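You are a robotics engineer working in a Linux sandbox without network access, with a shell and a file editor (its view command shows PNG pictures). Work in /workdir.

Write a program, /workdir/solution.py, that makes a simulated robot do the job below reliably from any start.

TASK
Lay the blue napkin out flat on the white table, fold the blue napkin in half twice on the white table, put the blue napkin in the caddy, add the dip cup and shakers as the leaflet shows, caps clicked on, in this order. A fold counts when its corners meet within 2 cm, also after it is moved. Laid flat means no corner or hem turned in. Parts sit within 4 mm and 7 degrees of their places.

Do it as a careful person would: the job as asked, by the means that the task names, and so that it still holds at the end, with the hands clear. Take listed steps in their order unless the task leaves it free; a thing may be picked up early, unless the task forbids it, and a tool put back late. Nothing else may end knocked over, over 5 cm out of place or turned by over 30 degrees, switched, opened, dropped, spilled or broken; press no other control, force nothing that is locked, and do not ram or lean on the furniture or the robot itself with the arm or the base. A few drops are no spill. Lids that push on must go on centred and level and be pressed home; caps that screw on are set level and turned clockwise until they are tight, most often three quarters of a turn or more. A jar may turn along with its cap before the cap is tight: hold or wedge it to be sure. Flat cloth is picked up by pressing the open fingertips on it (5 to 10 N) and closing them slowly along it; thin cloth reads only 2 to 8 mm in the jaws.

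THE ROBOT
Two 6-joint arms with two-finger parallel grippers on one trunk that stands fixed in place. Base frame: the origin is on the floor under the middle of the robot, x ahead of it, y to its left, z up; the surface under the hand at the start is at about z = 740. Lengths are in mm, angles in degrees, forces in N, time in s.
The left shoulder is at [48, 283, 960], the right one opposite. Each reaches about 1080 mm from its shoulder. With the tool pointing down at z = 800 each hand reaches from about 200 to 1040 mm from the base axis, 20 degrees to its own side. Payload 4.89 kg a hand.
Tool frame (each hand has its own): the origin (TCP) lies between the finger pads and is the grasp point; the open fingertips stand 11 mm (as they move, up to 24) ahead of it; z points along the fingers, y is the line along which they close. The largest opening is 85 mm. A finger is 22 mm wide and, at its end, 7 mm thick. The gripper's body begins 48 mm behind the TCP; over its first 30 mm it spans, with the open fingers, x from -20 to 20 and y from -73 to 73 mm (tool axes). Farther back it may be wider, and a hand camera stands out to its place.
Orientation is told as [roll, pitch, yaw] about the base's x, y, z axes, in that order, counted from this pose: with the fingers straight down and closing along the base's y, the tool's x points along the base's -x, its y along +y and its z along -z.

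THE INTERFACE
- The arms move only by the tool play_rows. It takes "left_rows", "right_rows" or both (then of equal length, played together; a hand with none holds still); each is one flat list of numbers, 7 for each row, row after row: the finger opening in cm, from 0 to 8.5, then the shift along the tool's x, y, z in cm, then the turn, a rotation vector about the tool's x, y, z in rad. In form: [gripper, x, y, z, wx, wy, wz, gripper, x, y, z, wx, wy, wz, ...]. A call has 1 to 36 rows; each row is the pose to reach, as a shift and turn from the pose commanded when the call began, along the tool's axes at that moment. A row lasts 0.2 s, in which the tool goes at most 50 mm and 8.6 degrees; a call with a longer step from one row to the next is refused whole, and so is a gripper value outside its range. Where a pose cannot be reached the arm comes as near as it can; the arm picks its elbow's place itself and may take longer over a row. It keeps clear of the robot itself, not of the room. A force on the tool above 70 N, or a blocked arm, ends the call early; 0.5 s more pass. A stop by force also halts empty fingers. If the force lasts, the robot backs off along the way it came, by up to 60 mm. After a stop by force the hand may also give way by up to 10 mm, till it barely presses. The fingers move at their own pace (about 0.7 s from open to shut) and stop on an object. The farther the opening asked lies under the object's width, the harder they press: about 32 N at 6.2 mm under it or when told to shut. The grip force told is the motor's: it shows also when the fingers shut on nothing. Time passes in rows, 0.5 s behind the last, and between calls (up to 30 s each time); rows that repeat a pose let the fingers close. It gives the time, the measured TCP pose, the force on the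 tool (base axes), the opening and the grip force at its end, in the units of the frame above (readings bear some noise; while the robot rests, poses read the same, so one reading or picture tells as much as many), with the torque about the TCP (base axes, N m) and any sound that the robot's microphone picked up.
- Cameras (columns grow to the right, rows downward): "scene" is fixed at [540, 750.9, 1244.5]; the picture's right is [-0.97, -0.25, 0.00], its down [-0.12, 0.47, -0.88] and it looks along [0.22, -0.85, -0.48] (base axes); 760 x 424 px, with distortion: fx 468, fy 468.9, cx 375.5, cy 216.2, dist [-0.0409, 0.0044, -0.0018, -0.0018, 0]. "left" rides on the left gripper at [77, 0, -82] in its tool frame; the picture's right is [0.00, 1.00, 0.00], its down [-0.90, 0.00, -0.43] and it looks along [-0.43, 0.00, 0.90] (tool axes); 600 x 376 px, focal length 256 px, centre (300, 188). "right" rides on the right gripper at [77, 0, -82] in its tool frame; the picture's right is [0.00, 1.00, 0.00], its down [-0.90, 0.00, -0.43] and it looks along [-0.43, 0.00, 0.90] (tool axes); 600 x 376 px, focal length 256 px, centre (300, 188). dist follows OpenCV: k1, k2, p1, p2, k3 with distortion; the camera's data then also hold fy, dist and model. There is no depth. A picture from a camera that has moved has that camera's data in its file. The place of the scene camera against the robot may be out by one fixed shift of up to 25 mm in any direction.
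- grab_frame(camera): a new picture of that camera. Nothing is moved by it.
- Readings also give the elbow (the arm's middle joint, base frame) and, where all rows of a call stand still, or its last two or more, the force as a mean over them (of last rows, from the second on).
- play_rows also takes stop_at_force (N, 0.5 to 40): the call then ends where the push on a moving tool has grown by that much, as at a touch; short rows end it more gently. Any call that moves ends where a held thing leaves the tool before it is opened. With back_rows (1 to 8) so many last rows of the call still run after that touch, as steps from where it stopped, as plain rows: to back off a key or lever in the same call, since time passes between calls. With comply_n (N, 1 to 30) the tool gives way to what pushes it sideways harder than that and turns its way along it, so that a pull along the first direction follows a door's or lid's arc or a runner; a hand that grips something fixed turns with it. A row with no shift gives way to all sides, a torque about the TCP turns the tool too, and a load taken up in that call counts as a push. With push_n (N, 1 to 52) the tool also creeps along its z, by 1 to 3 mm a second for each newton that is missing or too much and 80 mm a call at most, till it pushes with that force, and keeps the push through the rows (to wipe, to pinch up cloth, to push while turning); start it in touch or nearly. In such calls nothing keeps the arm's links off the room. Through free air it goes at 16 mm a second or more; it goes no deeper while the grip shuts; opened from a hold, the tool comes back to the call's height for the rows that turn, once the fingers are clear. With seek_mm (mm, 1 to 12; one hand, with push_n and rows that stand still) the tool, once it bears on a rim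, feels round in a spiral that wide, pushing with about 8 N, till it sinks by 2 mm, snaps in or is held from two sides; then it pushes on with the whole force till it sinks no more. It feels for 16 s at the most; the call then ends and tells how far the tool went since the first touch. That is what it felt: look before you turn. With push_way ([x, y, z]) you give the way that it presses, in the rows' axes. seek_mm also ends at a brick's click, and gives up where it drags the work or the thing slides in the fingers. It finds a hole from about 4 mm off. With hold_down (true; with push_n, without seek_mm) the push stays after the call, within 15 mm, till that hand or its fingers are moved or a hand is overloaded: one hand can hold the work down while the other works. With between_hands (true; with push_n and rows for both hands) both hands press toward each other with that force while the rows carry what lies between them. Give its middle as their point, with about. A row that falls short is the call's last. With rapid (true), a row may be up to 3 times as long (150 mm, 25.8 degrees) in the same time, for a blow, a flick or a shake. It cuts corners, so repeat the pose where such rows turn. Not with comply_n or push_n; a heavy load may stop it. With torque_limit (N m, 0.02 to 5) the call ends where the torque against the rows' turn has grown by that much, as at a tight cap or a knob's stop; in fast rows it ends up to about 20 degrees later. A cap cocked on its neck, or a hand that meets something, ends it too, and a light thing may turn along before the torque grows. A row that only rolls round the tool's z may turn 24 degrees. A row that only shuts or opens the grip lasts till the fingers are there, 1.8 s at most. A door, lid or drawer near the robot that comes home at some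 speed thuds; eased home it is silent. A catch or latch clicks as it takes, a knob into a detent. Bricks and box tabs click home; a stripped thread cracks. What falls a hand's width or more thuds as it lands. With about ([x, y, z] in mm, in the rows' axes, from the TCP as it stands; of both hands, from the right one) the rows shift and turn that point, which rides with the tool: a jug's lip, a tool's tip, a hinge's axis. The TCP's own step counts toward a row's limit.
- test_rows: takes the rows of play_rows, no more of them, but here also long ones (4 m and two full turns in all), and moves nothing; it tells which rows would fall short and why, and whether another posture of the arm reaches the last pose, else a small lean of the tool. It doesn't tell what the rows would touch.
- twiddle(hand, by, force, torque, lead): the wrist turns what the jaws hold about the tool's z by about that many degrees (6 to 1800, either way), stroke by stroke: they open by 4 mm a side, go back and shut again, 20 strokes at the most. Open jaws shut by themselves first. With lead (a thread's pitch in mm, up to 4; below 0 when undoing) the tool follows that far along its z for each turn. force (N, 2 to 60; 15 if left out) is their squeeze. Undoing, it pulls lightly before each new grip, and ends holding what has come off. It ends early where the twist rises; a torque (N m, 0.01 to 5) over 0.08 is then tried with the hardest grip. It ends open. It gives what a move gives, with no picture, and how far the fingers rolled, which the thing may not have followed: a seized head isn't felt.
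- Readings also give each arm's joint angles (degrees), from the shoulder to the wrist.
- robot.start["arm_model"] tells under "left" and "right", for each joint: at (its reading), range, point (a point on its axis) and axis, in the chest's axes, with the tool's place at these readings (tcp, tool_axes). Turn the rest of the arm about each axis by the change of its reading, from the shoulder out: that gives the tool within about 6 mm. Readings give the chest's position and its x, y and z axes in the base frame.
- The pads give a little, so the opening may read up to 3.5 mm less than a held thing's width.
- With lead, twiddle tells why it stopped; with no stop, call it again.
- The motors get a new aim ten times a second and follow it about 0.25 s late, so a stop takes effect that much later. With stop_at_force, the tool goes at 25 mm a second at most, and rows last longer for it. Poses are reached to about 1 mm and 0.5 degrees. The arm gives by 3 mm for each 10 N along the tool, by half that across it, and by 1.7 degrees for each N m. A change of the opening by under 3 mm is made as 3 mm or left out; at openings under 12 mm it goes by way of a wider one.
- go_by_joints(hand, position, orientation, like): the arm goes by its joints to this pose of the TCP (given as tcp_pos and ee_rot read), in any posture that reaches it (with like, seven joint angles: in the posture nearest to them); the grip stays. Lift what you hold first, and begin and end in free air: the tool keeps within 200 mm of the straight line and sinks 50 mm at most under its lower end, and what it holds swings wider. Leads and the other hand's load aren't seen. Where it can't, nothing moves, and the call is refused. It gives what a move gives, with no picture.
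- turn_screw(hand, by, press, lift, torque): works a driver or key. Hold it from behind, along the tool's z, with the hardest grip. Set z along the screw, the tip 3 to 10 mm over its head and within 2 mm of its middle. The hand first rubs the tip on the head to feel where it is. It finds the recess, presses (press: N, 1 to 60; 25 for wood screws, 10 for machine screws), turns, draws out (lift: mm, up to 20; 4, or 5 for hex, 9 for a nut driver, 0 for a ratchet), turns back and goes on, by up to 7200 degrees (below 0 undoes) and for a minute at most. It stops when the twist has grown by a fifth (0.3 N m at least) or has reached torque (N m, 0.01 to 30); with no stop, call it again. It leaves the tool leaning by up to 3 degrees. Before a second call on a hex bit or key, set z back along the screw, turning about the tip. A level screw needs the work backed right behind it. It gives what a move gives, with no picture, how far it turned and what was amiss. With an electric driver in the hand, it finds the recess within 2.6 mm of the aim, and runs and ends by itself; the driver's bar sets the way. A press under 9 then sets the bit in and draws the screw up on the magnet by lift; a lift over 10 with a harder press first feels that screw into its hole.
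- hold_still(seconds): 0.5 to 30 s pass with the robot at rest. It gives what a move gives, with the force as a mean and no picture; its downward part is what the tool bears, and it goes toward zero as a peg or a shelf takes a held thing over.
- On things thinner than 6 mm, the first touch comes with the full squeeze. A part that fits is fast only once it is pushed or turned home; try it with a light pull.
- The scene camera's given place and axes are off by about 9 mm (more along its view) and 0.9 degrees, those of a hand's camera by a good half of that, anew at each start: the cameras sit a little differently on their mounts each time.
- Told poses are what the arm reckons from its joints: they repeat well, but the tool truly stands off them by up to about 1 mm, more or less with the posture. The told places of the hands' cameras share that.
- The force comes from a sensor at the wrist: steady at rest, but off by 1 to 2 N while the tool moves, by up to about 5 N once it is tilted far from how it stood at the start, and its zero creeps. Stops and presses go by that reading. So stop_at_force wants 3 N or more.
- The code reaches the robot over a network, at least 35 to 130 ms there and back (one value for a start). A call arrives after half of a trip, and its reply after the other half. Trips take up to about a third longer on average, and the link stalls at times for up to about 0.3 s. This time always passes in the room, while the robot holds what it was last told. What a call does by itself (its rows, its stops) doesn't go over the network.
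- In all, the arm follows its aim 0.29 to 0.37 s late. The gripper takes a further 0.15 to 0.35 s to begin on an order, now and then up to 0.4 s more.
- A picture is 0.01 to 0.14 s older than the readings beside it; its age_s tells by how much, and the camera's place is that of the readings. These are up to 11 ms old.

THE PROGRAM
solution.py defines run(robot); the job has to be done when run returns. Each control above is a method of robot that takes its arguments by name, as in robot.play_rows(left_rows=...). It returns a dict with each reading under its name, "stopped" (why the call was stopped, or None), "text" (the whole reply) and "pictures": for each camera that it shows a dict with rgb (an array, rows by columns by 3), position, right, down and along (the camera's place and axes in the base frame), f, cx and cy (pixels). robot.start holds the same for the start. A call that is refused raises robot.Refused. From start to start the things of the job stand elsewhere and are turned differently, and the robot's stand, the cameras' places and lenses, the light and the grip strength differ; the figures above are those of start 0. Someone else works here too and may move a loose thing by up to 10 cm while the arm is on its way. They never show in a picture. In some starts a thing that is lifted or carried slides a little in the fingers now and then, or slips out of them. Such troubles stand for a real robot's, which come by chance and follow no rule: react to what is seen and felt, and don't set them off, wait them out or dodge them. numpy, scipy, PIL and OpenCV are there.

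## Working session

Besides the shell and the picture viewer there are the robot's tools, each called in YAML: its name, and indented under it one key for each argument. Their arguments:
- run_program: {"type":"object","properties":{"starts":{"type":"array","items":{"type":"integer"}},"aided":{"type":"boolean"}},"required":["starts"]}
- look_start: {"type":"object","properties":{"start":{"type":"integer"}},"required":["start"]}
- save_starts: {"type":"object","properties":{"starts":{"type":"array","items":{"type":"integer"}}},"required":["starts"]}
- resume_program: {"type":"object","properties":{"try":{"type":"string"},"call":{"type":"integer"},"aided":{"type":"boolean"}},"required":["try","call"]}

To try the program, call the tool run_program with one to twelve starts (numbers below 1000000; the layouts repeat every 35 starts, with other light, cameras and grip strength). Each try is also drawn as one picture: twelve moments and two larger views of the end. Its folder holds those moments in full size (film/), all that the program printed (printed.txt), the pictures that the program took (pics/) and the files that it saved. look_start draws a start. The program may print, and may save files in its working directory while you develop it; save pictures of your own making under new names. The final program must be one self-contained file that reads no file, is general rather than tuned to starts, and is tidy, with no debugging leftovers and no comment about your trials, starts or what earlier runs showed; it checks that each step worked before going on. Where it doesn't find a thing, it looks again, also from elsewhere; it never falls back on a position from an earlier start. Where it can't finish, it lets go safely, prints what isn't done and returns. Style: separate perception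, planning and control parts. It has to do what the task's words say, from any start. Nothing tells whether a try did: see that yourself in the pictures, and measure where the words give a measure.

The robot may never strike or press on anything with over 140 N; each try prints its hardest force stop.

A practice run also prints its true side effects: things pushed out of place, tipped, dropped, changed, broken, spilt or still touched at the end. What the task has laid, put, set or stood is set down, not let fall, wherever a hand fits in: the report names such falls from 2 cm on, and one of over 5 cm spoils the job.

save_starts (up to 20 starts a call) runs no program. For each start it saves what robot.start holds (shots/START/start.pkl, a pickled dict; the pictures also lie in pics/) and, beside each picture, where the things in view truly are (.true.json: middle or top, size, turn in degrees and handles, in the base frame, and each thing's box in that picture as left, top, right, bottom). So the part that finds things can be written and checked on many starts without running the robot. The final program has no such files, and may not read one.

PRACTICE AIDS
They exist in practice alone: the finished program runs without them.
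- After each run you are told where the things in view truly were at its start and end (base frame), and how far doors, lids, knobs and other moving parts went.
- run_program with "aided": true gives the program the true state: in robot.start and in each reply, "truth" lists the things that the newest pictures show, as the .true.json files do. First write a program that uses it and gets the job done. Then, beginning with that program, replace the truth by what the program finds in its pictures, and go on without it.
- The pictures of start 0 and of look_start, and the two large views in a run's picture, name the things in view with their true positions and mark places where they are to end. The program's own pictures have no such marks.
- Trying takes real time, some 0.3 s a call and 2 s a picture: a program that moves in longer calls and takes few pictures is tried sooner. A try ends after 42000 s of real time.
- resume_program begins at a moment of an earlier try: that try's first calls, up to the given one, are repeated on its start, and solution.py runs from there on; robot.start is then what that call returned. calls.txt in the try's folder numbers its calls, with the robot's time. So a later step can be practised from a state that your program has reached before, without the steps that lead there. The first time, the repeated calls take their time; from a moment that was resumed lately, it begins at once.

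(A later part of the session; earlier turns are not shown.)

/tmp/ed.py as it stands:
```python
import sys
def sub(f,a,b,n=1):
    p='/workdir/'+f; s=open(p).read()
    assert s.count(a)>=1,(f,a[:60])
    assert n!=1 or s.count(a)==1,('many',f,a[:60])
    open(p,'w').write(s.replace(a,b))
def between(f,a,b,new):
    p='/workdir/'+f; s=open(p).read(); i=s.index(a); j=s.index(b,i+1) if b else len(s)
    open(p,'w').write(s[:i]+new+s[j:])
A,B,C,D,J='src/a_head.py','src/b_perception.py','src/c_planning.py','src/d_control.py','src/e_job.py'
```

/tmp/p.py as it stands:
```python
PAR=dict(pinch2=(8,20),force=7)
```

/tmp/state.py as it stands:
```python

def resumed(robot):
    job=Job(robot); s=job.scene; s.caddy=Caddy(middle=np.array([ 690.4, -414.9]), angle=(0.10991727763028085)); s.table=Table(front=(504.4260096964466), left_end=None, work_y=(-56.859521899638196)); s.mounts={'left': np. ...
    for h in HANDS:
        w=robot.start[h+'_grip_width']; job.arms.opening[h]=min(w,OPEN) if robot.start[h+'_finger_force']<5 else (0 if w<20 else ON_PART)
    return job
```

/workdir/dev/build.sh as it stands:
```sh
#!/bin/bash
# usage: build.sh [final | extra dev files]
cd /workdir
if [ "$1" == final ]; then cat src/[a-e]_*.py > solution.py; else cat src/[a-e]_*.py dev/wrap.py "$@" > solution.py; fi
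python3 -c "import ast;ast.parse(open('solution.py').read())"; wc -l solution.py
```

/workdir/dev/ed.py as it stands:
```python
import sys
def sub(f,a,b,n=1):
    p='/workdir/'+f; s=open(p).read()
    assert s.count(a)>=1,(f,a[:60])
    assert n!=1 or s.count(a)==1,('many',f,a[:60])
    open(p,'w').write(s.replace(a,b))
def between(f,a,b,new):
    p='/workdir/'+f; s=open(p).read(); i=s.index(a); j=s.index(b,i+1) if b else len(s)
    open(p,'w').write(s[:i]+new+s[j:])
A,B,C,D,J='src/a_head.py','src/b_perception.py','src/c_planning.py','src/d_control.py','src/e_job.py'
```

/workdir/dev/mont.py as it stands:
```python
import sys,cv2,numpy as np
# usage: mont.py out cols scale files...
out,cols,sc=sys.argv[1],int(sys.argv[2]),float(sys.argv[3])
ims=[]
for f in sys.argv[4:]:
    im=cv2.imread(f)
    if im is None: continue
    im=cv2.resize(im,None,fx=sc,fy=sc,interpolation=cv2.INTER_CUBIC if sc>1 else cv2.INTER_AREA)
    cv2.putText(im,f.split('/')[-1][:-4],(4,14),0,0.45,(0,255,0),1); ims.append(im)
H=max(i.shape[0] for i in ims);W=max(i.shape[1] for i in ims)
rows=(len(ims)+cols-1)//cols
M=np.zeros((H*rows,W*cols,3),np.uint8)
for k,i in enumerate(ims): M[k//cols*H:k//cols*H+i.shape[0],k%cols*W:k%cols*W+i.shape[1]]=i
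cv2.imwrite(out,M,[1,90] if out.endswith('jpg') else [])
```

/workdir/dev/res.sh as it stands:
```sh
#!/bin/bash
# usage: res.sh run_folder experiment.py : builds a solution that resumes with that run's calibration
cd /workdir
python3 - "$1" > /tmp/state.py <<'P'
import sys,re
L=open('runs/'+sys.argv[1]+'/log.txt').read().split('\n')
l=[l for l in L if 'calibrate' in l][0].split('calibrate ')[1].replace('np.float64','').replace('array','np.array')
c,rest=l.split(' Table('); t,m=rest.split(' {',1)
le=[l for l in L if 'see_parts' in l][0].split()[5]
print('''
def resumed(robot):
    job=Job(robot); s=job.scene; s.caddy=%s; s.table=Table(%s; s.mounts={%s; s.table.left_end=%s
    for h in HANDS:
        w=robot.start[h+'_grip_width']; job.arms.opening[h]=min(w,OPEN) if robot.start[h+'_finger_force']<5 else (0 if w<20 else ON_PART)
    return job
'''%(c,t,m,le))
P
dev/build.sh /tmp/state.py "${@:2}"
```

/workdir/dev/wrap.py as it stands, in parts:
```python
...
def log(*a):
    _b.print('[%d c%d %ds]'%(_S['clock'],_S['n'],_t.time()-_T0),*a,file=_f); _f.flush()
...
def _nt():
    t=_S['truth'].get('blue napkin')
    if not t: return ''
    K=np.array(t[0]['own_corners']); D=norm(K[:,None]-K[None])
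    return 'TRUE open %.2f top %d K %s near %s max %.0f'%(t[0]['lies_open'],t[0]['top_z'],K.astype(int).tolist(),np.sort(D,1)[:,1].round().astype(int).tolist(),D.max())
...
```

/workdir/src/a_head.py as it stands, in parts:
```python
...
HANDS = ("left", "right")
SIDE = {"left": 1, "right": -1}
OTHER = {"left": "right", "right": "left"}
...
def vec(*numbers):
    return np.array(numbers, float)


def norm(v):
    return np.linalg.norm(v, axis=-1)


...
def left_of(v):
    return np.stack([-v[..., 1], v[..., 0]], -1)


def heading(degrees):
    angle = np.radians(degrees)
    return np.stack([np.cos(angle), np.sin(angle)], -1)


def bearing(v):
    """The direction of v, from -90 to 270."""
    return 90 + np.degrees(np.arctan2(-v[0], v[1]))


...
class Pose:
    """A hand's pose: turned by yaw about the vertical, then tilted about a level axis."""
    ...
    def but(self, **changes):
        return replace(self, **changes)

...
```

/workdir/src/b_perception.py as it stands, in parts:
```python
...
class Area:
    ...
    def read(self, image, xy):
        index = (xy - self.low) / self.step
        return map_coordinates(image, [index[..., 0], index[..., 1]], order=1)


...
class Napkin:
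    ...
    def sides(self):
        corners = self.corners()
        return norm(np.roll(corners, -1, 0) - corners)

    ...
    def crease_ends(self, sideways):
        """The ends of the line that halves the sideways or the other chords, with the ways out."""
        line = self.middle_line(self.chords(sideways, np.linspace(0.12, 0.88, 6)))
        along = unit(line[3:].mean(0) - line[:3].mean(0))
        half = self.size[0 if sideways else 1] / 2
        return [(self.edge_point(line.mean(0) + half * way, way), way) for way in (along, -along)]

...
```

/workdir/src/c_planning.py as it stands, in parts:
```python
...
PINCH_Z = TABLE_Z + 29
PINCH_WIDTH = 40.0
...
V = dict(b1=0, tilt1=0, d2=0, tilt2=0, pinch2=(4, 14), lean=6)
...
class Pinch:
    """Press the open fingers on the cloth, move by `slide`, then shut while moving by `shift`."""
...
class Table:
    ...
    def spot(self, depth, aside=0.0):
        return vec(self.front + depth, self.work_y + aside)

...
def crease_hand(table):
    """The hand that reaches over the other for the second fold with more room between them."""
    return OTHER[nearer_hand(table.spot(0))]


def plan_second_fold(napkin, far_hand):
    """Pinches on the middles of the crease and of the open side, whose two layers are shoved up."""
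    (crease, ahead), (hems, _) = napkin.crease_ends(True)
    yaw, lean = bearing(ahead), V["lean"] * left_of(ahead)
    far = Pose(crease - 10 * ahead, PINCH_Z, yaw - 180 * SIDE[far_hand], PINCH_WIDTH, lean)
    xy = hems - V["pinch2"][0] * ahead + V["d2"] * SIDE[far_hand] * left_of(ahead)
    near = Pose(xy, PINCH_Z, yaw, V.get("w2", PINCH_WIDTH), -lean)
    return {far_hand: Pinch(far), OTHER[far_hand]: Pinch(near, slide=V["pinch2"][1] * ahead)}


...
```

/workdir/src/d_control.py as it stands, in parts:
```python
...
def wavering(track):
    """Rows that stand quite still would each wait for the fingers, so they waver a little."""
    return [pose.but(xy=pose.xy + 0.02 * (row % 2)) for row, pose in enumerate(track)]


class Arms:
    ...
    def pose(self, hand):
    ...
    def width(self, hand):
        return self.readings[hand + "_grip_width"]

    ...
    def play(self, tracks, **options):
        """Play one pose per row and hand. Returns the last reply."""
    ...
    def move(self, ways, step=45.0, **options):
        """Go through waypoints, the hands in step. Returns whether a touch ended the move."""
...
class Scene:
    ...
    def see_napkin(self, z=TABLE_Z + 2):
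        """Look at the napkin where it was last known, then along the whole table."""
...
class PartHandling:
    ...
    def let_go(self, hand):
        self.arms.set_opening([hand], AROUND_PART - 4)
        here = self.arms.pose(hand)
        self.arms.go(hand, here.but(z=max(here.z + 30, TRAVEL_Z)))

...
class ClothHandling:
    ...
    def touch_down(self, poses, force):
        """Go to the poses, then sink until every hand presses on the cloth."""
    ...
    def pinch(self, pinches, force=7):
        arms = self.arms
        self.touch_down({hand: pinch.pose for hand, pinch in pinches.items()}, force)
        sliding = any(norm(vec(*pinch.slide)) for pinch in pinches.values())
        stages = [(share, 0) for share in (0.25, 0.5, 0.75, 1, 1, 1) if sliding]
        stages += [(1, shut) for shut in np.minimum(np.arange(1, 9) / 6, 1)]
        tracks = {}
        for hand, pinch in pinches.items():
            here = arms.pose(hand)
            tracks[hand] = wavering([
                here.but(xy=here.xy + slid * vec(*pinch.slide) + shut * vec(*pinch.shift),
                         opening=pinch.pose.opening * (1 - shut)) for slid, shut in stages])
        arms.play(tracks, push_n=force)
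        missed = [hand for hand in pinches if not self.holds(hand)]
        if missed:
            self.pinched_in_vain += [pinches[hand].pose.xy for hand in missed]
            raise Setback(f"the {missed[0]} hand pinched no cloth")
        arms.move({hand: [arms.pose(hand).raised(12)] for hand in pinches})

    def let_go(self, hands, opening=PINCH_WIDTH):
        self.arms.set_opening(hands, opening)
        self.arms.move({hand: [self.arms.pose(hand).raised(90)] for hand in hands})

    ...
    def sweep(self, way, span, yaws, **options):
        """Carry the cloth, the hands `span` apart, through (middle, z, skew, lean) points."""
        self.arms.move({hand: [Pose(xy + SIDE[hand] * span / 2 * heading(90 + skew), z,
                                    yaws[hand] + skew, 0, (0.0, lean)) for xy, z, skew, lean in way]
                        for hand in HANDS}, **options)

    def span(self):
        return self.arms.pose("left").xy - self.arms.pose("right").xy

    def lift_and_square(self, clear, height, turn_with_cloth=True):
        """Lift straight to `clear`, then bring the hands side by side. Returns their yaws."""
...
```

View /workdir/dev/a.jpg

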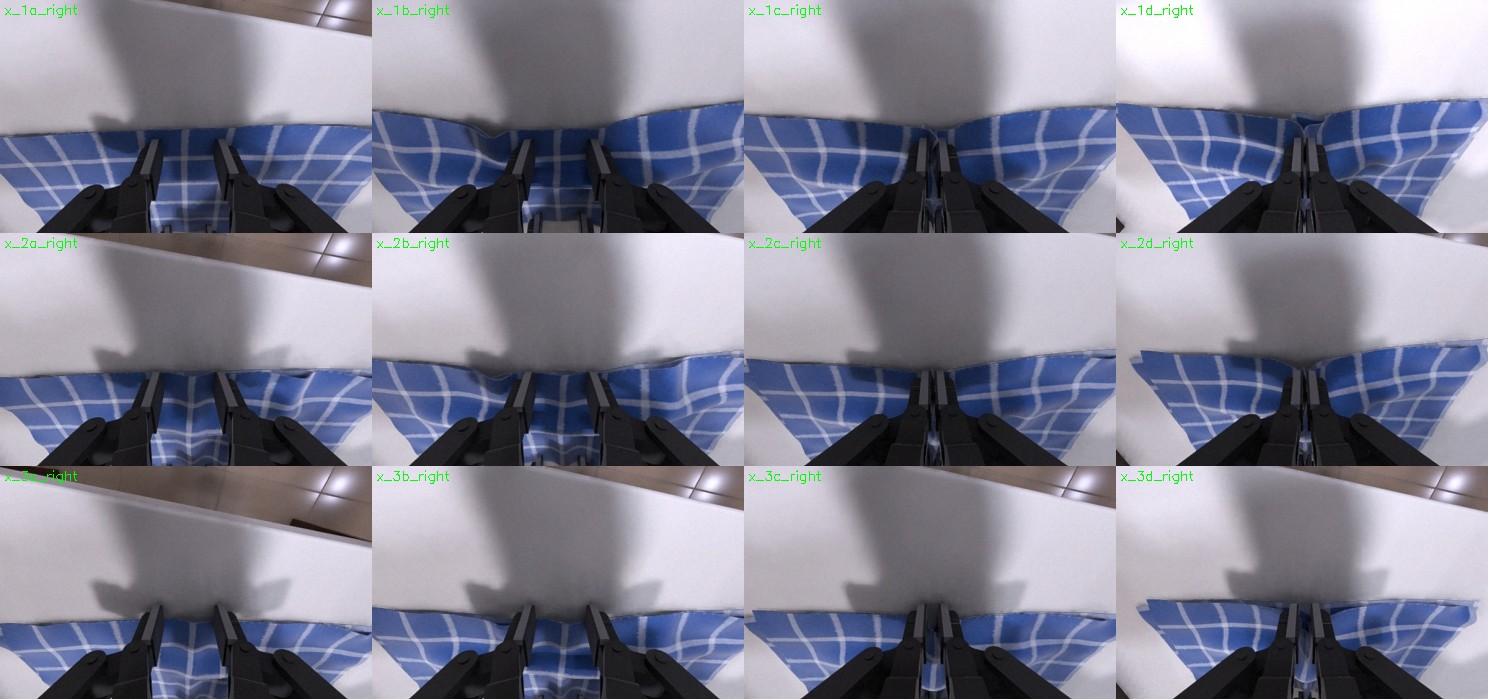

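```bash
cd /workdir && cat > dev/j3.py <<'E'
def shot(job,name,cams):
    for c in cams:
        p=job.arms.robot.grab_frame(camera=c)['pictures'][c]; cv2.imwrite('x_%s_%s.jpg'%(name,c),p['rgb'][:,:,::-1])
    log(name,[job.arms.width(h) for h in HANDS],_nt())
def custom(robot):
    job=resumed(robot); s=job.scene; c=job.cloth; arms=job.arms
    n=s.see_napkin(744); far=crease_hand(s.table); near=OTHER[far]
    V.update(PAR); P=plan_second_fold(n,far)
    c.pinch(P,V['force']); shot(job,'1',[near])
    for k,z in enumerate((800,830,880,945)):
        arms.move({h:[arms.pose(h).but(z=z)] for h in P}); shot(job,str(k+2),[near])
    yaws=c.lift_and_square(945,945); shot(job,'6',[near])
    depth=210; way = [(-44, 945, 0), (-54, 850, 0), (-4, 810, 0), (76, 795, 0), (depth - 40, 780, 0.8), (depth, 772, 1)]
    c.sweep([(s.table.spot(x), z, 0,0) for x, z, share in way],norm(c.span()) + 1, yaws, step=35); shot(job,'7',[near])
    c.let_go(HANDS,32); s.see_napkin(746)
E
echo "PAR=dict(pinch2=(8,20),force=7)" > /tmp/p.py; dev/res.sh 038_start108 /tmp/p.py dev/j3.py
cat > dev/show.sh <<'E'
#!/bin/bash
cd /workdir; r=$(ls -d runs/0* | tail -1); cut -c1-220 $r/log.txt | sed 's/sides.*cover/cover/; s/array//g; s/TRUE open//'; python3 dev/mont.py dev/a.jpg ${1:-4} ${2:-0.62} $r/x_*.jpg $(ls $r/nap_*.jpg | tail -1)
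E
chmod +x dev/show.sh
```

```text
1802 solution.py
```

resume_program:
  try: "038_start108"
  call: 148
  aided: true

```text
start 108: the program ran to its end; ended at 358 s after 31 calls; force stops 0; side effects: none; picture: runs/040_start108/film.png
truly, at the start (base frame, mm): blue napkin middle [796.0, 136.0, 757.0], its own corners [[706.0, 178.0, 741.0], [705.0, 79.0, 752.0], [851.0, 62.0, 741.0], [832.0, 231.0, 741.0]], 25% lying open; white table top [820.0, -105.0, 740.0], turned 0.0 degrees; caddy top [657.0, -415.0, 745.0], turned -90.0 degrees; salt shaker middle [846.0, 278.0, 775.0], turned 5.0 degrees; pepper shaker middle [553.0, 413.0, 775.0], turned 178.0 degrees; dip cup middle [670.0, 398.0, 762.0], turned -56.0 degrees; shaker cap middle [578.0, 220.0, 748.0], turned -108.0 degrees; shaker cap middle [607.0, 93.0, 748.0], turned 56.0 degrees
truly, at the end (base frame, mm): blue napkin middle [636.0, -37.0, 744.0], its own corners [[522.0, -69.0, 744.0], [563.0, -119.0, 742.0], [562.0, -126.0, 741.0], [525.0, -62.0, 741.0]], 29% lying open; white table top [820.0, -105.0, 740.0], turned 0.0 degrees; caddy top [657.0, -415.0, 745.0], turned -90.0 degrees; salt shaker middle [846.0, 278.0, 775.0], turned 5.0 degrees; pepper shaker middle [553.0, 413.0, 775.0], turned 178.0 degrees; dip cup middle [670.0, 398.0, 762.0], turned -56.0 degrees; shaker cap middle [578.0, 269.0, 748.0], turned -108.0 degrees; shaker cap middle [673.0, 269.0, 748.0], turned 56.0 degrees; caddy middle [689.0, -415.0, 754.0], turned -90.0 degrees
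```

```bash
cd /workdir && dev/show.sh
```

```text
[310 c4 5s] napkin [658.1 -67. ] size [168.6 340.1] ang 10 cover 0.481  0.50 top 755 K [[554, 91, 741], [554, 81, 741], [605, -243, 741], [608, -242, 741]] near [10, 10, 3, 3] max
[329 c10 111s] pinch ('left', ([721.2, -57.3]), -171, 2.9) ('right', ([588.7, -78.9]), 9, 1.6)
[329 c11 112s] 1 [2.9, 1.6]  0.44 top 773 K [[562, 78, 741], [563, 67, 741], [608, -227, 742], [611, -229, 741]] near [11, 11, 4, 4] max 311
[330 c13 121s] 2 [2.9, 1.6]  0.44 top 796 K [[567, 77, 741], [568, 61, 742], [610, -221, 742], [614, -226, 743]] near [16, 16, 6, 6] max 307
[331 c15 128s] 3 [2.9, 1.6]  0.39 top 824 K [[573, 60, 741], [574, 44, 742], [609, -202, 742], [613, -207, 743]] near [16, 16, 6, 6] max 270
[332 c17 138s] 4 [2.9, 1.6]  0.25 top 871 K [[578, 7, 741], [580, -8, 741], [598, -147, 741], [602, -151, 741]] near [15, 15, 6, 6] max 160
[334 c19 147s] 5 [2.9, 1.6]  0.11 top 936 K [[624, -56, 741], [604, -52, 782], [595, -95, 773], [636, -78, 741]] near [25, 45, 45, 25] max 58
[337 c21 178s] 6 [2.9, 1.6]  0.10 top 935 K [[561, -38, 741], [557, -102, 777], [561, -111, 769], [588, -67, 741]] near [40, 13, 13, 40] max 78
[341 c23 215s] 7 [2.9, 1.6]  0.26 top 775 K [[522, -69, 745], [564, -119, 742], [563, -126, 741], [526, -62, 741]] near [9, 7, 7, 9] max 74
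[353 c30 241s] napkin [630.6 -34.3] size [202.3 189.9] ang -4 cover 0.270  0.29 top 762 K [[522, -69, 744], [563, -119, 742], [562, -126, 741], [525, -62, 741]] near [8, 7, 7, 8] 
[357 c31 244s] END  0.29 top 762 K [[522, -69, 744], [563, -119, 742], [562, -126, 741], [525, -62, 741]] near [8, 7, 7, 8] max 74
```

View /workdir/dev/a.jpg

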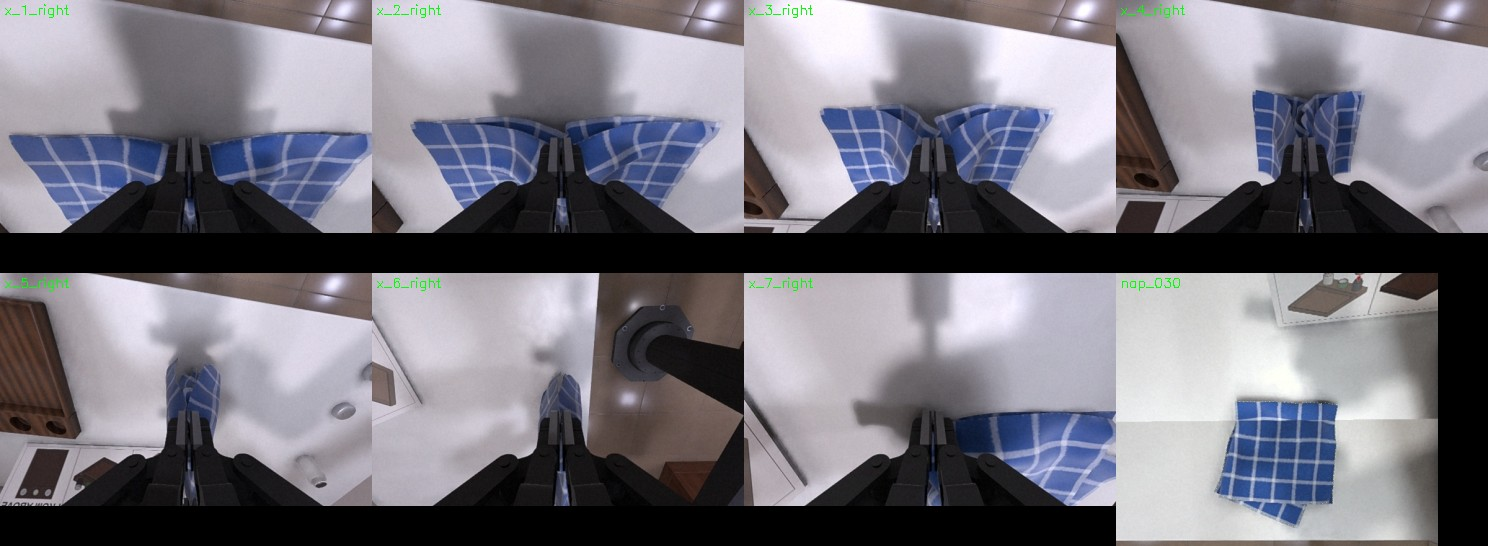

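```bash
cd /workdir && echo "PAR=dict(pinch2=(-13,0),force=9)" > /tmp/p.py; dev/res.sh 038_start108 /tmp/p.py dev/j3.py
```

```text
1802 solution.py
```

resume_program:
  try: "038_start108"
  call: 148
  aided: true

```text
start 108: the program ran to its end; ended at 361 s after 31 calls; force stops 0; side effects: none; picture: runs/041_start108/film.png
truly, at the start (base frame, mm): blue napkin middle [796.0, 136.0, 757.0], its own corners [[706.0, 178.0, 741.0], [705.0, 79.0, 752.0], [851.0, 62.0, 741.0], [832.0, 231.0, 741.0]], 25% lying open; white table top [820.0, -105.0, 740.0], turned 0.0 degrees; caddy top [657.0, -415.0, 745.0], turned -90.0 degrees; salt shaker middle [846.0, 278.0, 775.0], turned 5.0 degrees; pepper shaker middle [553.0, 413.0, 775.0], turned 178.0 degrees; dip cup middle [670.0, 398.0, 762.0], turned -56.0 degrees; shaker cap middle [578.0, 220.0, 748.0], turned -108.0 degrees; shaker cap middle [607.0, 93.0, 748.0], turned 56.0 degrees
truly, at the end (base frame, mm): blue napkin middle [638.0, -42.0, 745.0], its own corners [[524.0, -65.0, 743.0], [565.0, -126.0, 741.0], [571.0, -138.0, 741.0], [525.0, -54.0, 741.0]], 29% lying open; white table top [820.0, -105.0, 740.0], turned 0.0 degrees; caddy top [657.0, -415.0, 745.0], turned -90.0 degrees; salt shaker middle [846.0, 278.0, 775.0], turned 5.0 degrees; pepper shaker middle [553.0, 413.0, 775.0], turned 178.0 degrees; dip cup middle [670.0, 398.0, 762.0], turned -56.0 degrees; shaker cap middle [578.0, 269.0, 748.0], turned -108.0 degrees; shaker cap middle [673.0, 269.0, 748.0], turned 56.0 degrees; caddy middle [689.0, -415.0, 754.0], turned -90.0 degrees
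```

```bash
cd /workdir && dev/show.sh
```

```text
[310 c4 5s] napkin [658.2 -66.9] size [168.7 340.2] ang 10 cover 0.481  0.50 top 755 K [[554, 91, 741], [554, 81, 741], [605, -243, 741], [608, -242, 741]] near [10, 10, 3, 3] max
[332 c10 136s] pinch ('left', ([721.6, -57.3]), -171, 2.9) ('right', ([589.6, -78.1]), 9, 2.0)
[332 c11 138s] 1 [2.9, 2.0]  0.46 top 766 K [[554, 72, 741], [554, 63, 741], [600, -227, 742], [603, -227, 741]] near [9, 9, 3, 3] max 303
[333 c13 144s] 2 [2.9, 2.0]  0.44 top 792 K [[557, 67, 741], [557, 58, 741], [600, -220, 742], [603, -220, 742]] near [9, 9, 3, 3] max 291
[334 c15 151s] 3 [2.9, 2.0]  0.37 top 822 K [[562, 46, 741], [562, 36, 741], [597, -197, 742], [600, -197, 742]] near [10, 10, 3, 3] max 246
[335 c17 159s] 4 [2.9, 2.0]  0.23 top 871 K [[567, -8, 741], [568, -15, 741], [584, -138, 741], [587, -138, 741]] near [7, 7, 3, 3] max 132
[337 c19 167s] 5 [2.9, 2.0]  0.09 top 935 K [[623, -81, 741], [593, -64, 776], [586, -79, 769], [637, -86, 741]] near [15, 18, 18, 15] max 60
[340 c21 193s] 6 [2.9, 2.0]  0.09 top 935 K [[598, -78, 741], [566, -118, 776], [561, -128, 773], [601, -66, 741]] near [12, 12, 12, 12] max 80
[344 c23 226s] 7 [2.9, 2.0]  0.27 top 765 K [[524, -65, 743], [565, -126, 741], [571, -138, 741], [526, -54, 741]] near [11, 13, 13, 11] max 95
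[356 c30 251s] napkin [629.5 -39.1] size [200.  197.3] ang -1 cover 0.279  0.29 top 766 K [[524, -65, 743], [565, -126, 741], [571, -138, 741], [525, -54, 741]] near [11, 13, 13, 
[360 c31 254s] END  0.29 top 766 K [[524, -65, 743], [565, -126, 741], [571, -138, 741], [525, -54, 741]] near [11, 13, 13, 11] max 96
```

View /workdir/dev/a.jpg

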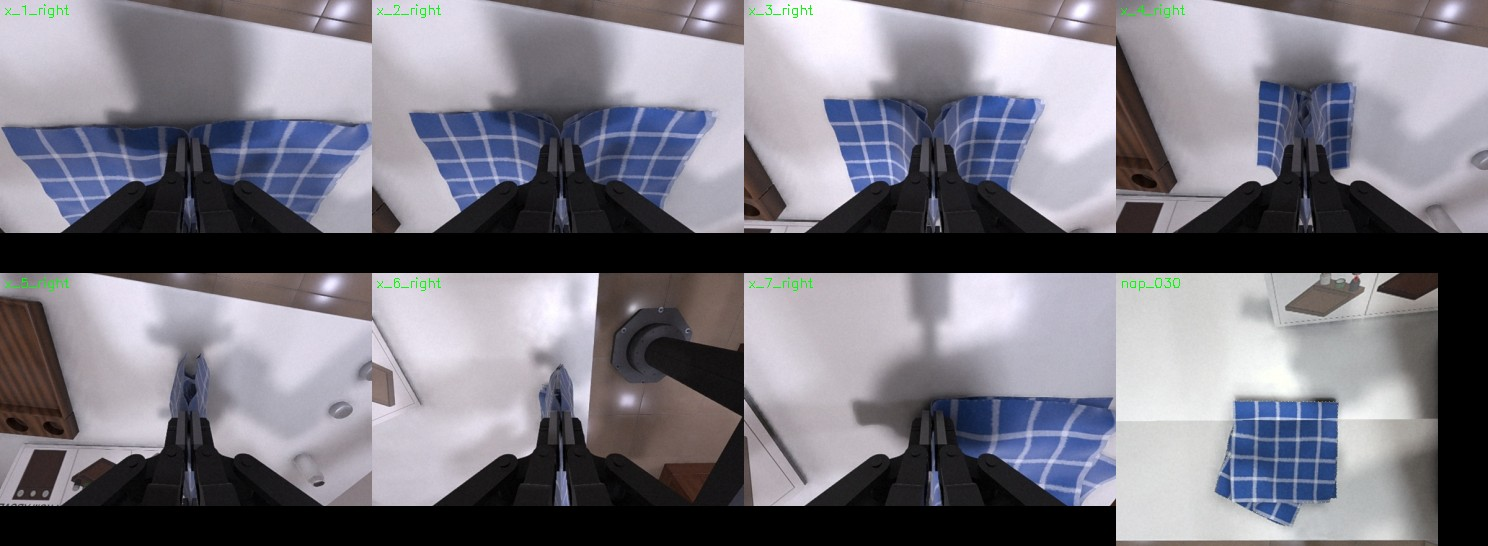

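```bash
cd /workdir && cat > dev/j4.py <<'E'
def shot(job,name,c,half=(80,55),at=(300,205)):
    p=job.arms.robot.grab_frame(camera=c)['pictures'][c]['rgb'][at[1]-half[1]:at[1]+half[1],at[0]-half[0]:at[0]+half[0],::-1]
    p=(255*(p/255.)**0.6).astype(np.uint8)
    cv2.imwrite('x_%s.jpg'%name,cv2.resize(p,(384,264),interpolation=cv2.INTER_CUBIC))
    r=job.arms.readings; log(name,r[c+'_grip_width'],r[c+'_finger_force'],r[c+'_tcp_pos'][2],r[c+'_wrist_force'],_K())
def _K(): return np.array(_S['truth']['blue napkin'][0]['own_corners']).astype(int).tolist()
def custom(robot):
    job=resumed(robot); s=job.scene; c=job.cloth; arms=job.arms
    n=s.see_napkin(744); far=crease_hand(s.table); near=OTHER[far]
    V.update(PAR); P=plan_second_fold(n,far); force=V['force']
    c.touch_down({h:p.pose for h,p in P.items()},force); shot(job,'a',near)
    for k,o in enumerate(V['os']):
        here={h:arms.pose(h) for h in P}
        goal={near:o,far:o if k<len(V['os'])-1 else 0}
        arms.play({h:wavering([here[h].but(opening=here[h].opening+x*(goal[h]-here[h].opening)) for x in (.5,1,1)]) for h in P},push_n=force); shot(job,'b%d_%d'%(k,o),near)
    for k,z in enumerate((775,790,830,880,945)):
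        arms.move({h:[arms.pose(h).but(z=z)] for h in P}); shot(job,'c%d'%k,near)
E
echo "PAR=dict(pinch2=(-9,0),force=9,os=(30,22,15,10,5))" > /tmp/p.py; dev/res.sh 038_start108 /tmp/p.py dev/j4.py
```

```text
1804 solution.py
```

resume_program:
  try: "038_start108"
  call: 148
  aided: true

```text
start 108: the program ran to its end; ended at 342 s after 24 calls; force stops 0; side effects: taster napkin is still touched; picture: runs/042_start108/film.png
truly, at the start (base frame, mm): blue napkin middle [796.0, 136.0, 757.0], its own corners [[706.0, 178.0, 741.0], [705.0, 79.0, 752.0], [851.0, 62.0, 741.0], [832.0, 231.0, 741.0]], 25% lying open; white table top [820.0, -105.0, 740.0], turned 0.0 degrees; caddy top [657.0, -415.0, 745.0], turned -90.0 degrees; salt shaker middle [846.0, 278.0, 775.0], turned 5.0 degrees; pepper shaker middle [553.0, 413.0, 775.0], turned 178.0 degrees; dip cup middle [670.0, 398.0, 762.0], turned -56.0 degrees; shaker cap middle [578.0, 220.0, 748.0], turned -108.0 degrees; shaker cap middle [607.0, 93.0, 748.0], turned 56.0 degrees
truly, at the end (base frame, mm): blue napkin middle [662.0, -66.0, 757.0], its own corners [[569.0, 51.0, 741.0], [569.0, 41.0, 741.0], [603.0, -199.0, 742.0], [606.0, -199.0, 741.0]], 38% lying open; white table top [820.0, -105.0, 740.0], turned 0.0 degrees; salt shaker middle [846.0, 278.0, 775.0], turned 5.0 degrees; pepper shaker middle [553.0, 413.0, 775.0], turned 178.0 degrees; dip cup middle [670.0, 398.0, 762.0], turned -56.0 degrees; shaker cap middle [578.0, 269.0, 748.0], turned -108.0 degrees; shaker cap middle [673.0, 269.0, 748.0], turned 56.0 degrees; caddy leaflet middle [964.0, -237.0, 873.0], turned -84.0 degrees; caddy middle [689.0, -415.0, 754.0], turned -90.0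 degrees
EXC
```

```bash
cd /workdir && sed -i 's/ $(ls $r\/nap_\*.jpg | tail -1)//' dev/show.sh; dev/show.sh 4 1
```

```text
[310 c4 4s] napkin [658.2 -67. ] size [168.8 340.1] ang 10 cover 0.481  0.50 top 755 K [[554, 91, 741], [554, 81, 741], [605, -243, 741], [608, -242, 741]] near [10, 10, 3, 3] max
[323 c9 31s] a 40.9 0.8 764.8 [-2.1, -0.4, 9.6] [[554, 91, 741], [554, 81, 741], [605, -243, 741], [608, -242, 741]]
[325 c11 50s] b0_30 28.8 1.4 766.0 [1.2, 0.3, 8.4] [[554, 85, 741], [554, 75, 741], [603, -237, 742], [606, -236, 741]]
[327 c13 65s] b1_22 21.2 1.5 766.5 [1.5, -0.6, 8.8] [[554, 81, 741], [554, 71, 741], [602, -234, 742], [605, -233, 741]]
[329 c15 80s] b2_15 14.0 1.4 766.6 [-0.8, -0.8, 9.0] [[554, 77, 741], [554, 67, 741], [601, -230, 742], [604, -229, 741]]
[331 c17 98s] b3_10 7.9 2.1 766.5 [-1.1, -0.9, 10.6] [[553, 74, 741], [553, 65, 741], [600, -227, 742], [603, -226, 741]]
[337 c19 164s] b4_5 4.9 0.6 766.4 [-0.9, 1.1, 10.1] [[557, 76, 741], [557, 67, 741], [602, -229, 742], [605, -228, 741]]
[339 c21 176s] c0 4.9 0.0 770.7 [-0.3, 0.3, -0.5] [[555, 75, 741], [555, 66, 741], [602, -229, 741], [605, -228, 741]]
[340 c23 184s] c1 4.9 0.1 790.2 [0.1, 0.3, -1.0] [[557, 73, 741], [557, 64, 741], [603, -226, 742], [605, -226, 741]]
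[341 c24 190s]    note: play_rows stopped in row 1 (right hand): the held thing left the tool; the commanded pose is now the measured one
[341 c24 190s] Traceback (most recent call last):
  File "solution.py", line 1776, in run
    try: (globals().get('custom') or _run)(_R(robot))
         ~~~~~~~~~~~~~~~~~~~~~~~~~~~~~~~~~^^^^^^^^^^^
  File "solution.py", line 1804, in custom
    arms.move({h:[arms.pose(h).but(z=z)] for h in P}); shot(job,'c%d'%k,near)
    ~~~~~~~~~^^^^^^^^^^^^^^^^^^^^^^^^^^^^^^^^^^^^^^^^
  File "solution.py", line 1041, in move
    raise Setback(stopped)
<run_path>.Setback: stopped in row 1 (right hand): the held thing left the tool; the commanded pose is now the measured one

[341 c24 190s] END  0.38 top 821 K [[569, 51, 741], [569, 41, 741], [603, -199, 742], [606, -199, 741]] near [10, 10, 3, 3] max 253
```

View /workdir/dev/a.jpg

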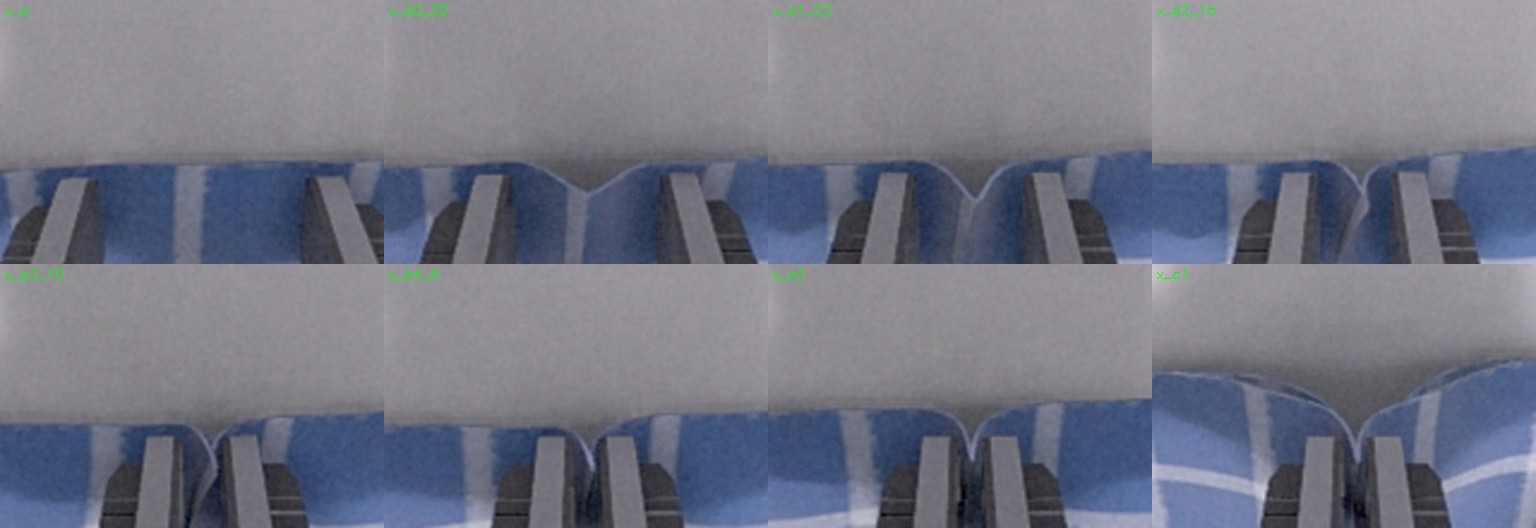

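```bash
cd /workdir && cat > dev/j5.py <<'E'
def shot(job,name,c,half=(112,77),at=(300,190)):
    p=job.arms.robot.grab_frame(camera=c)['pictures'][c]['rgb'][at[1]-half[1]:at[1]+half[1],at[0]-half[0]:at[0]+half[0],::-1]
    p=(255*(p/255.)**0.6).astype(np.uint8)
    cv2.imwrite('x_%s.jpg'%name,cv2.resize(p,(384,264),interpolation=cv2.INTER_CUBIC))
    r=job.arms.readings; log(name,r[c+'_grip_width'],r[c+'_finger_force'],r[c+'_tcp_pos'][2],_K())
def _K(): return np.array(_S['truth']['blue napkin'][0]['own_corners']).astype(int).tolist()
def custom(robot):
    job=resumed(robot); s=job.scene; c=job.cloth; arms=job.arms
    n=s.see_napkin(744); fh=crease_hand(s.table); nh=OTHER[fh]
    (crease, ahead), (hems, _) = n.crease_ends(True); yaw=bearing(ahead); L=left_of(ahead); W=PAR['w']
    far = Pose(crease - 10 * ahead, PINCH_Z, yaw - 180 * SIDE[fh], PINCH_WIDTH, PAR['leanf']*L)
    near = Pose(hems + (PAR['strip']-W/2)*ahead, PINCH_Z, yaw - 90*SIDE[nh], W, -PAR['leann']*L)
    P={fh:Pinch(far),nh:Pinch(near,shift=PAR['shift']*ahead)}; force=PAR['force']
    c.touch_down({h:p.pose for h,p in P.items()},force); shot(job,'a',nh)
    for k in range(3):
        here={h:arms.pose(h) for h in P}
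        arms.play({h:wavering([here[h].but(xy=here[h].xy+vec(*P[h].shift)*x/3,opening=P[h].pose.opening*(1-(k+x)/3)) for x in (.5,1,1,1)]) for h in P},push_n=force); shot(job,'b%d'%k,nh)
    for k,z in enumerate((790,880,945)):
        arms.move({h:[arms.pose(h).but(z=z)] for h in P}); shot(job,'c%d'%k,nh)
    here = {hand: arms.pose(hand) for hand in HANDS}
    middle, span = (here["left"].xy + here["right"].xy) / 2, c.span(); askew = bearing(span) - 90
    yaws = {hand: -90.0*SIDE[hand] for hand in HANDS}; goal = s.table.spot(60); ways={h:[] for h in HANDS}
    for share, hand in itertools.product((0.25, 0.5, 0.75, 1), HANDS):
        xy = (middle + share * (goal - middle) + SIDE[hand] * norm(span) / 2 * heading(90 + askew * (1 - share)))
        ways[hand].append(Pose(xy, 945, here[hand].yaw + share * (yaws[hand] - here[hand].yaw), 0, (1 - share) * here[hand].tilt))
    arms.move(ways, step=40); shot(job,'d',nh)
    depth=210; way = [(-44, 945, 0), (-54, 850, 0), (-4, 810, 0), (76, 795, 0), (depth - 40, 780, 0.8), (depth, 772, 1)]
    c.sweep([(s.table.spot(x), z, 0,0) for x, z, share in way],norm(c.span()) + 1, yaws, step=35); shot(job,'e',nh)
    c.let_go(HANDS,32); s.see_napkin(746); _os.system('cp nap_%03d.jpg /tmp/n.jpg'%_S['n']) if 0 else None
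    f=sorted(x for x in _os.listdir('.') if x.startswith('nap_'))[-1]; cv2.imwrite('x_z.jpg',cv2.imread(f)[150:414,68:452])
E
echo "PAR=dict(w=36,strip=22,shift=16,force=8,leanf=9,leann=2)" > /tmp/p.py; dev/res.sh 038_start108 /tmp/p.py dev/j5.py
```

```text
1817 solution.py
```

resume_program:
  try: "038_start108"
  call: 148
  aided: true

```text
start 108: the program ran to its end; ended at 357 s after 33 calls; force stops 0; side effects: none; picture: runs/043_start108/film.png
truly, at the start (base frame, mm): blue napkin middle [796.0, 136.0, 757.0], its own corners [[706.0, 178.0, 741.0], [705.0, 79.0, 752.0], [851.0, 62.0, 741.0], [832.0, 231.0, 741.0]], 25% lying open; white table top [820.0, -105.0, 740.0], turned 0.0 degrees; caddy top [657.0, -415.0, 745.0], turned -90.0 degrees; salt shaker middle [846.0, 278.0, 775.0], turned 5.0 degrees; pepper shaker middle [553.0, 413.0, 775.0], turned 178.0 degrees; dip cup middle [670.0, 398.0, 762.0], turned -56.0 degrees; shaker cap middle [578.0, 220.0, 748.0], turned -108.0 degrees; shaker cap middle [607.0, 93.0, 748.0], turned 56.0 degrees
truly, at the end (base frame, mm): blue napkin middle [639.0, -42.0, 747.0], its own corners [[521.0, -36.0, 744.0], [607.0, -148.0, 741.0], [557.0, -124.0, 741.0], [527.0, -29.0, 741.0]], 27% lying open; white table top [820.0, -105.0, 740.0], turned 0.0 degrees; caddy top [657.0, -415.0, 745.0], turned -90.0 degrees; salt shaker middle [846.0, 278.0, 775.0], turned 5.0 degrees; pepper shaker middle [553.0, 413.0, 775.0], turned 178.0 degrees; dip cup middle [670.0, 398.0, 762.0], turned -56.0 degrees; shaker cap middle [578.0, 269.0, 748.0], turned -108.0 degrees; shaker cap middle [673.0, 269.0, 748.0], turned 56.0 degrees; caddy middle [689.0, -415.0, 754.0],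 turned -90.0 degrees
```

```bash
cd /workdir && dev/show.sh 4 1
```

```text
[310 c4 4s] napkin [658.2 -66.9] size [168.7 340.2] ang 10 cover 0.481  0.50 top 755 K [[554, 91, 741], [554, 81, 741], [605, -243, 741], [608, -242, 741]] near [10, 10, 3, 3] max
[323 c9 19s] a 36.7 0.9 763.9 [[554, 91, 741], [554, 81, 741], [605, -243, 741], [608, -242, 741]]
[324 c11 27s] b0 23.9 1.3 764.8 [[559, 91, 741], [559, 81, 741], [608, -242, 741], [611, -241, 741]]
[327 c13 42s] b1 12.1 0.1 765.3 [[564, 89, 741], [563, 68, 741], [607, -233, 741], [610, -231, 741]]
[328 c15 54s] b2 3.2 4.4 765.6 [[568, 88, 741], [564, 67, 741], [609, -231, 741], [611, -230, 741]]
[330 c17 63s] c0 1.6 28.7 785.8 [[568, 88, 741], [564, 63, 741], [609, -230, 742], [612, -231, 742]]
[331 c19 71s] c1 1.6 29.1 879.6 [[566, -8, 741], [569, -38, 742], [595, -156, 741], [599, -156, 741]]
[332 c21 78s] c2 1.6 28.7 945.0 [[651, -80, 741], [579, -52, 806], [592, -95, 767], [664, -116, 741]]
[336 c23 98s] d 1.6 28.3 945.4 [[582, -49, 741], [565, -130, 822], [565, -115, 760], [625, -46, 741]]
[339 c25 124s] e 1.6 28.8 772.9 [[520, -38, 744], [611, -146, 741], [557, -125, 741], [525, -31, 741]]
[353 c32 152s] napkin [628.7 -53.6] size [201.6 183.4] ang -1 cover 0.256  0.27 top 769 K [[521, -36, 744], [607, -148, 741], [557, -124, 741], [527, -29, 741]] near [10, 55, 55, 
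[357 c33 155s] END  0.27 top 769 K [[521, -36, 744], [607, -148, 741], [557, -124, 741], [527, -29, 741]] near [10, 55, 55, 10] max 143
```

View /workdir/dev/a.jpg

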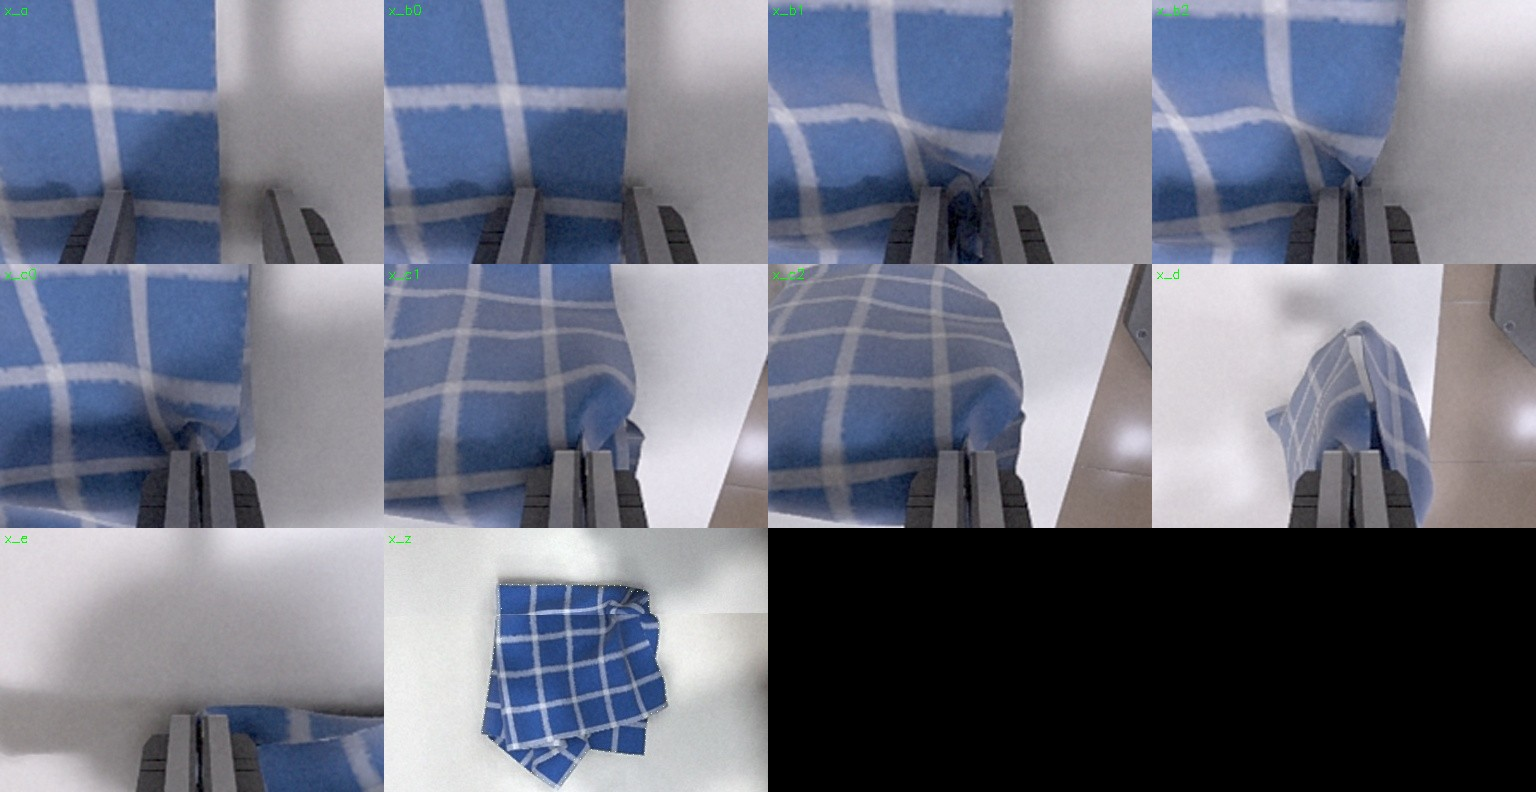

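```bash
cd /workdir && python3 - <<'E'
exec(open('/workdir/dev/ed.py').read())
sub(C,"yaw - 180 * SIDE[far_hand], PINCH_WIDTH, lean)","yaw - 180 * SIDE[far_hand], V.get('wf', PINCH_WIDTH), lean)")
sub(D,"np.minimum(np.arange(1, 9) / 6, 1)]\n        tracks","np.minimum(np.arange(1, 12) / 9, 1)]\n        tracks")
sub('dev/j3.py',"c.let_go(HANDS,32); s.see_napkin(746)","c.let_go(HANDS,32); s.see_napkin(746)\n    f=sorted(x for x in _os.listdir('.') if x.startswith('nap_'))[-1]; cv2.imwrite('x_z.jpg',cv2.imread(f)[64:440])")
E
echo "PAR=dict(pinch2=(-9,0),force=9,w2=72,wf=72)" > /tmp/p.py; dev/res.sh 038_start108 /tmp/p.py dev/j3.py
```

```text
1803 solution.py
```

resume_program:
  try: "038_start108"
  call: 148
  aided: true

```text
start 108: the program ran to its end; ended at 366 s after 31 calls; force stops 0; side effects: none; picture: runs/044_start108/film.png
truly, at the start (base frame, mm): blue napkin middle [796.0, 136.0, 757.0], its own corners [[706.0, 178.0, 741.0], [705.0, 79.0, 752.0], [851.0, 62.0, 741.0], [832.0, 231.0, 741.0]], 25% lying open; white table top [820.0, -105.0, 740.0], turned 0.0 degrees; caddy top [657.0, -415.0, 745.0], turned -90.0 degrees; salt shaker middle [846.0, 278.0, 775.0], turned 5.0 degrees; pepper shaker middle [553.0, 413.0, 775.0], turned 178.0 degrees; dip cup middle [670.0, 398.0, 762.0], turned -56.0 degrees; shaker cap middle [578.0, 220.0, 748.0], turned -108.0 degrees; shaker cap middle [607.0, 93.0, 748.0], turned 56.0 degrees
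truly, at the end (base frame, mm): blue napkin middle [663.0, -51.0, 744.0], its own corners [[576.0, -136.0, 741.0], [580.0, -133.0, 742.0], [591.0, -123.0, 741.0], [587.0, -113.0, 741.0]], 26% lying open; white table top [820.0, -105.0, 740.0], turned 0.0 degrees; caddy top [657.0, -415.0, 745.0], turned -90.0 degrees; salt shaker middle [846.0, 278.0, 775.0], turned 5.0 degrees; pepper shaker middle [553.0, 413.0, 775.0], turned 178.0 degrees; dip cup middle [670.0, 398.0, 762.0], turned -56.0 degrees; shaker cap middle [578.0, 269.0, 748.0], turned -108.0 degrees; shaker cap middle [673.0, 269.0, 748.0], turned 56.0 degrees; caddy middle [689.0, -415.0, 754.0], turned -90.0 degrees
```

```bash
cd /workdir && dev/show.sh 4 0.55
```

```text
[310 c4 5s] napkin [658.2 -66.9] size [168.6 340.3] ang 10 cover 0.481  0.50 top 755 K [[554, 91, 741], [554, 81, 741], [605, -243, 741], [608, -242, 741]] near [10, 10, 3, 3] max
[336 c10 128s] pinch ('left', ([721.5, -57.6]), -171, 2.9) ('right', ([585.4, -79.2]), 9, 5.6)
[336 c11 129s] 1 [2.9, 5.6]  0.41 top 777 K [[559, 61, 741], [560, 52, 741], [613, -211, 742], [616, -212, 742]] near [9, 9, 3, 3] max 279
[337 c13 138s] 2 [2.9, 5.6]  0.38 top 804 K [[559, 51, 741], [560, 42, 741], [613, -200, 742], [616, -201, 742]] near [9, 9, 3, 3] max 258
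[338 c15 146s] 3 [2.9, 5.6]  0.31 top 834 K [[561, 28, 741], [562, 19, 741], [608, -174, 742], [611, -175, 742]] near [9, 9, 3, 3] max 209
[339 c17 156s] 4 [2.9, 5.6]  0.15 top 885 K [[569, -26, 741], [570, -34, 742], [597, -114, 741], [601, -113, 741]] near [8, 8, 4, 4] max 93
[340 c19 165s] 5 [2.9, 5.6]  0.07 top 949 K [[583, -83, 778], [588, -73, 788], [599, -69, 785], [606, -69, 783]] near [15, 12, 7, 7] max 27
[344 c21 196s] 6 [2.9, 4.3]  0.06 top 948 K [[576, -129, 777], [568, -124, 787], [568, -117, 785], [568, -109, 782]] near [14, 7, 7, 9] max 22
[348 c23 229s] 7 [2.9, 4.3]  0.24 top 775 K [[574, -134, 741], [578, -132, 742], [589, -122, 741], [586, -112, 741]] near [5, 5, 10, 10] max 25
[362 c30 263s] napkin [659.9 -45.9] size [165. 182.] ang 0 cover 0.248  0.26 top 765 K [[576, -136, 741], [580, -133, 742], [591, -123, 741], [587, -113, 741]] near [5, 5, 11, 11]
[366 c31 268s] END  0.26 top 765 K [[576, -136, 741], [580, -133, 742], [591, -123, 741], [587, -113, 741]] near [5, 5, 11, 11] max 25
```

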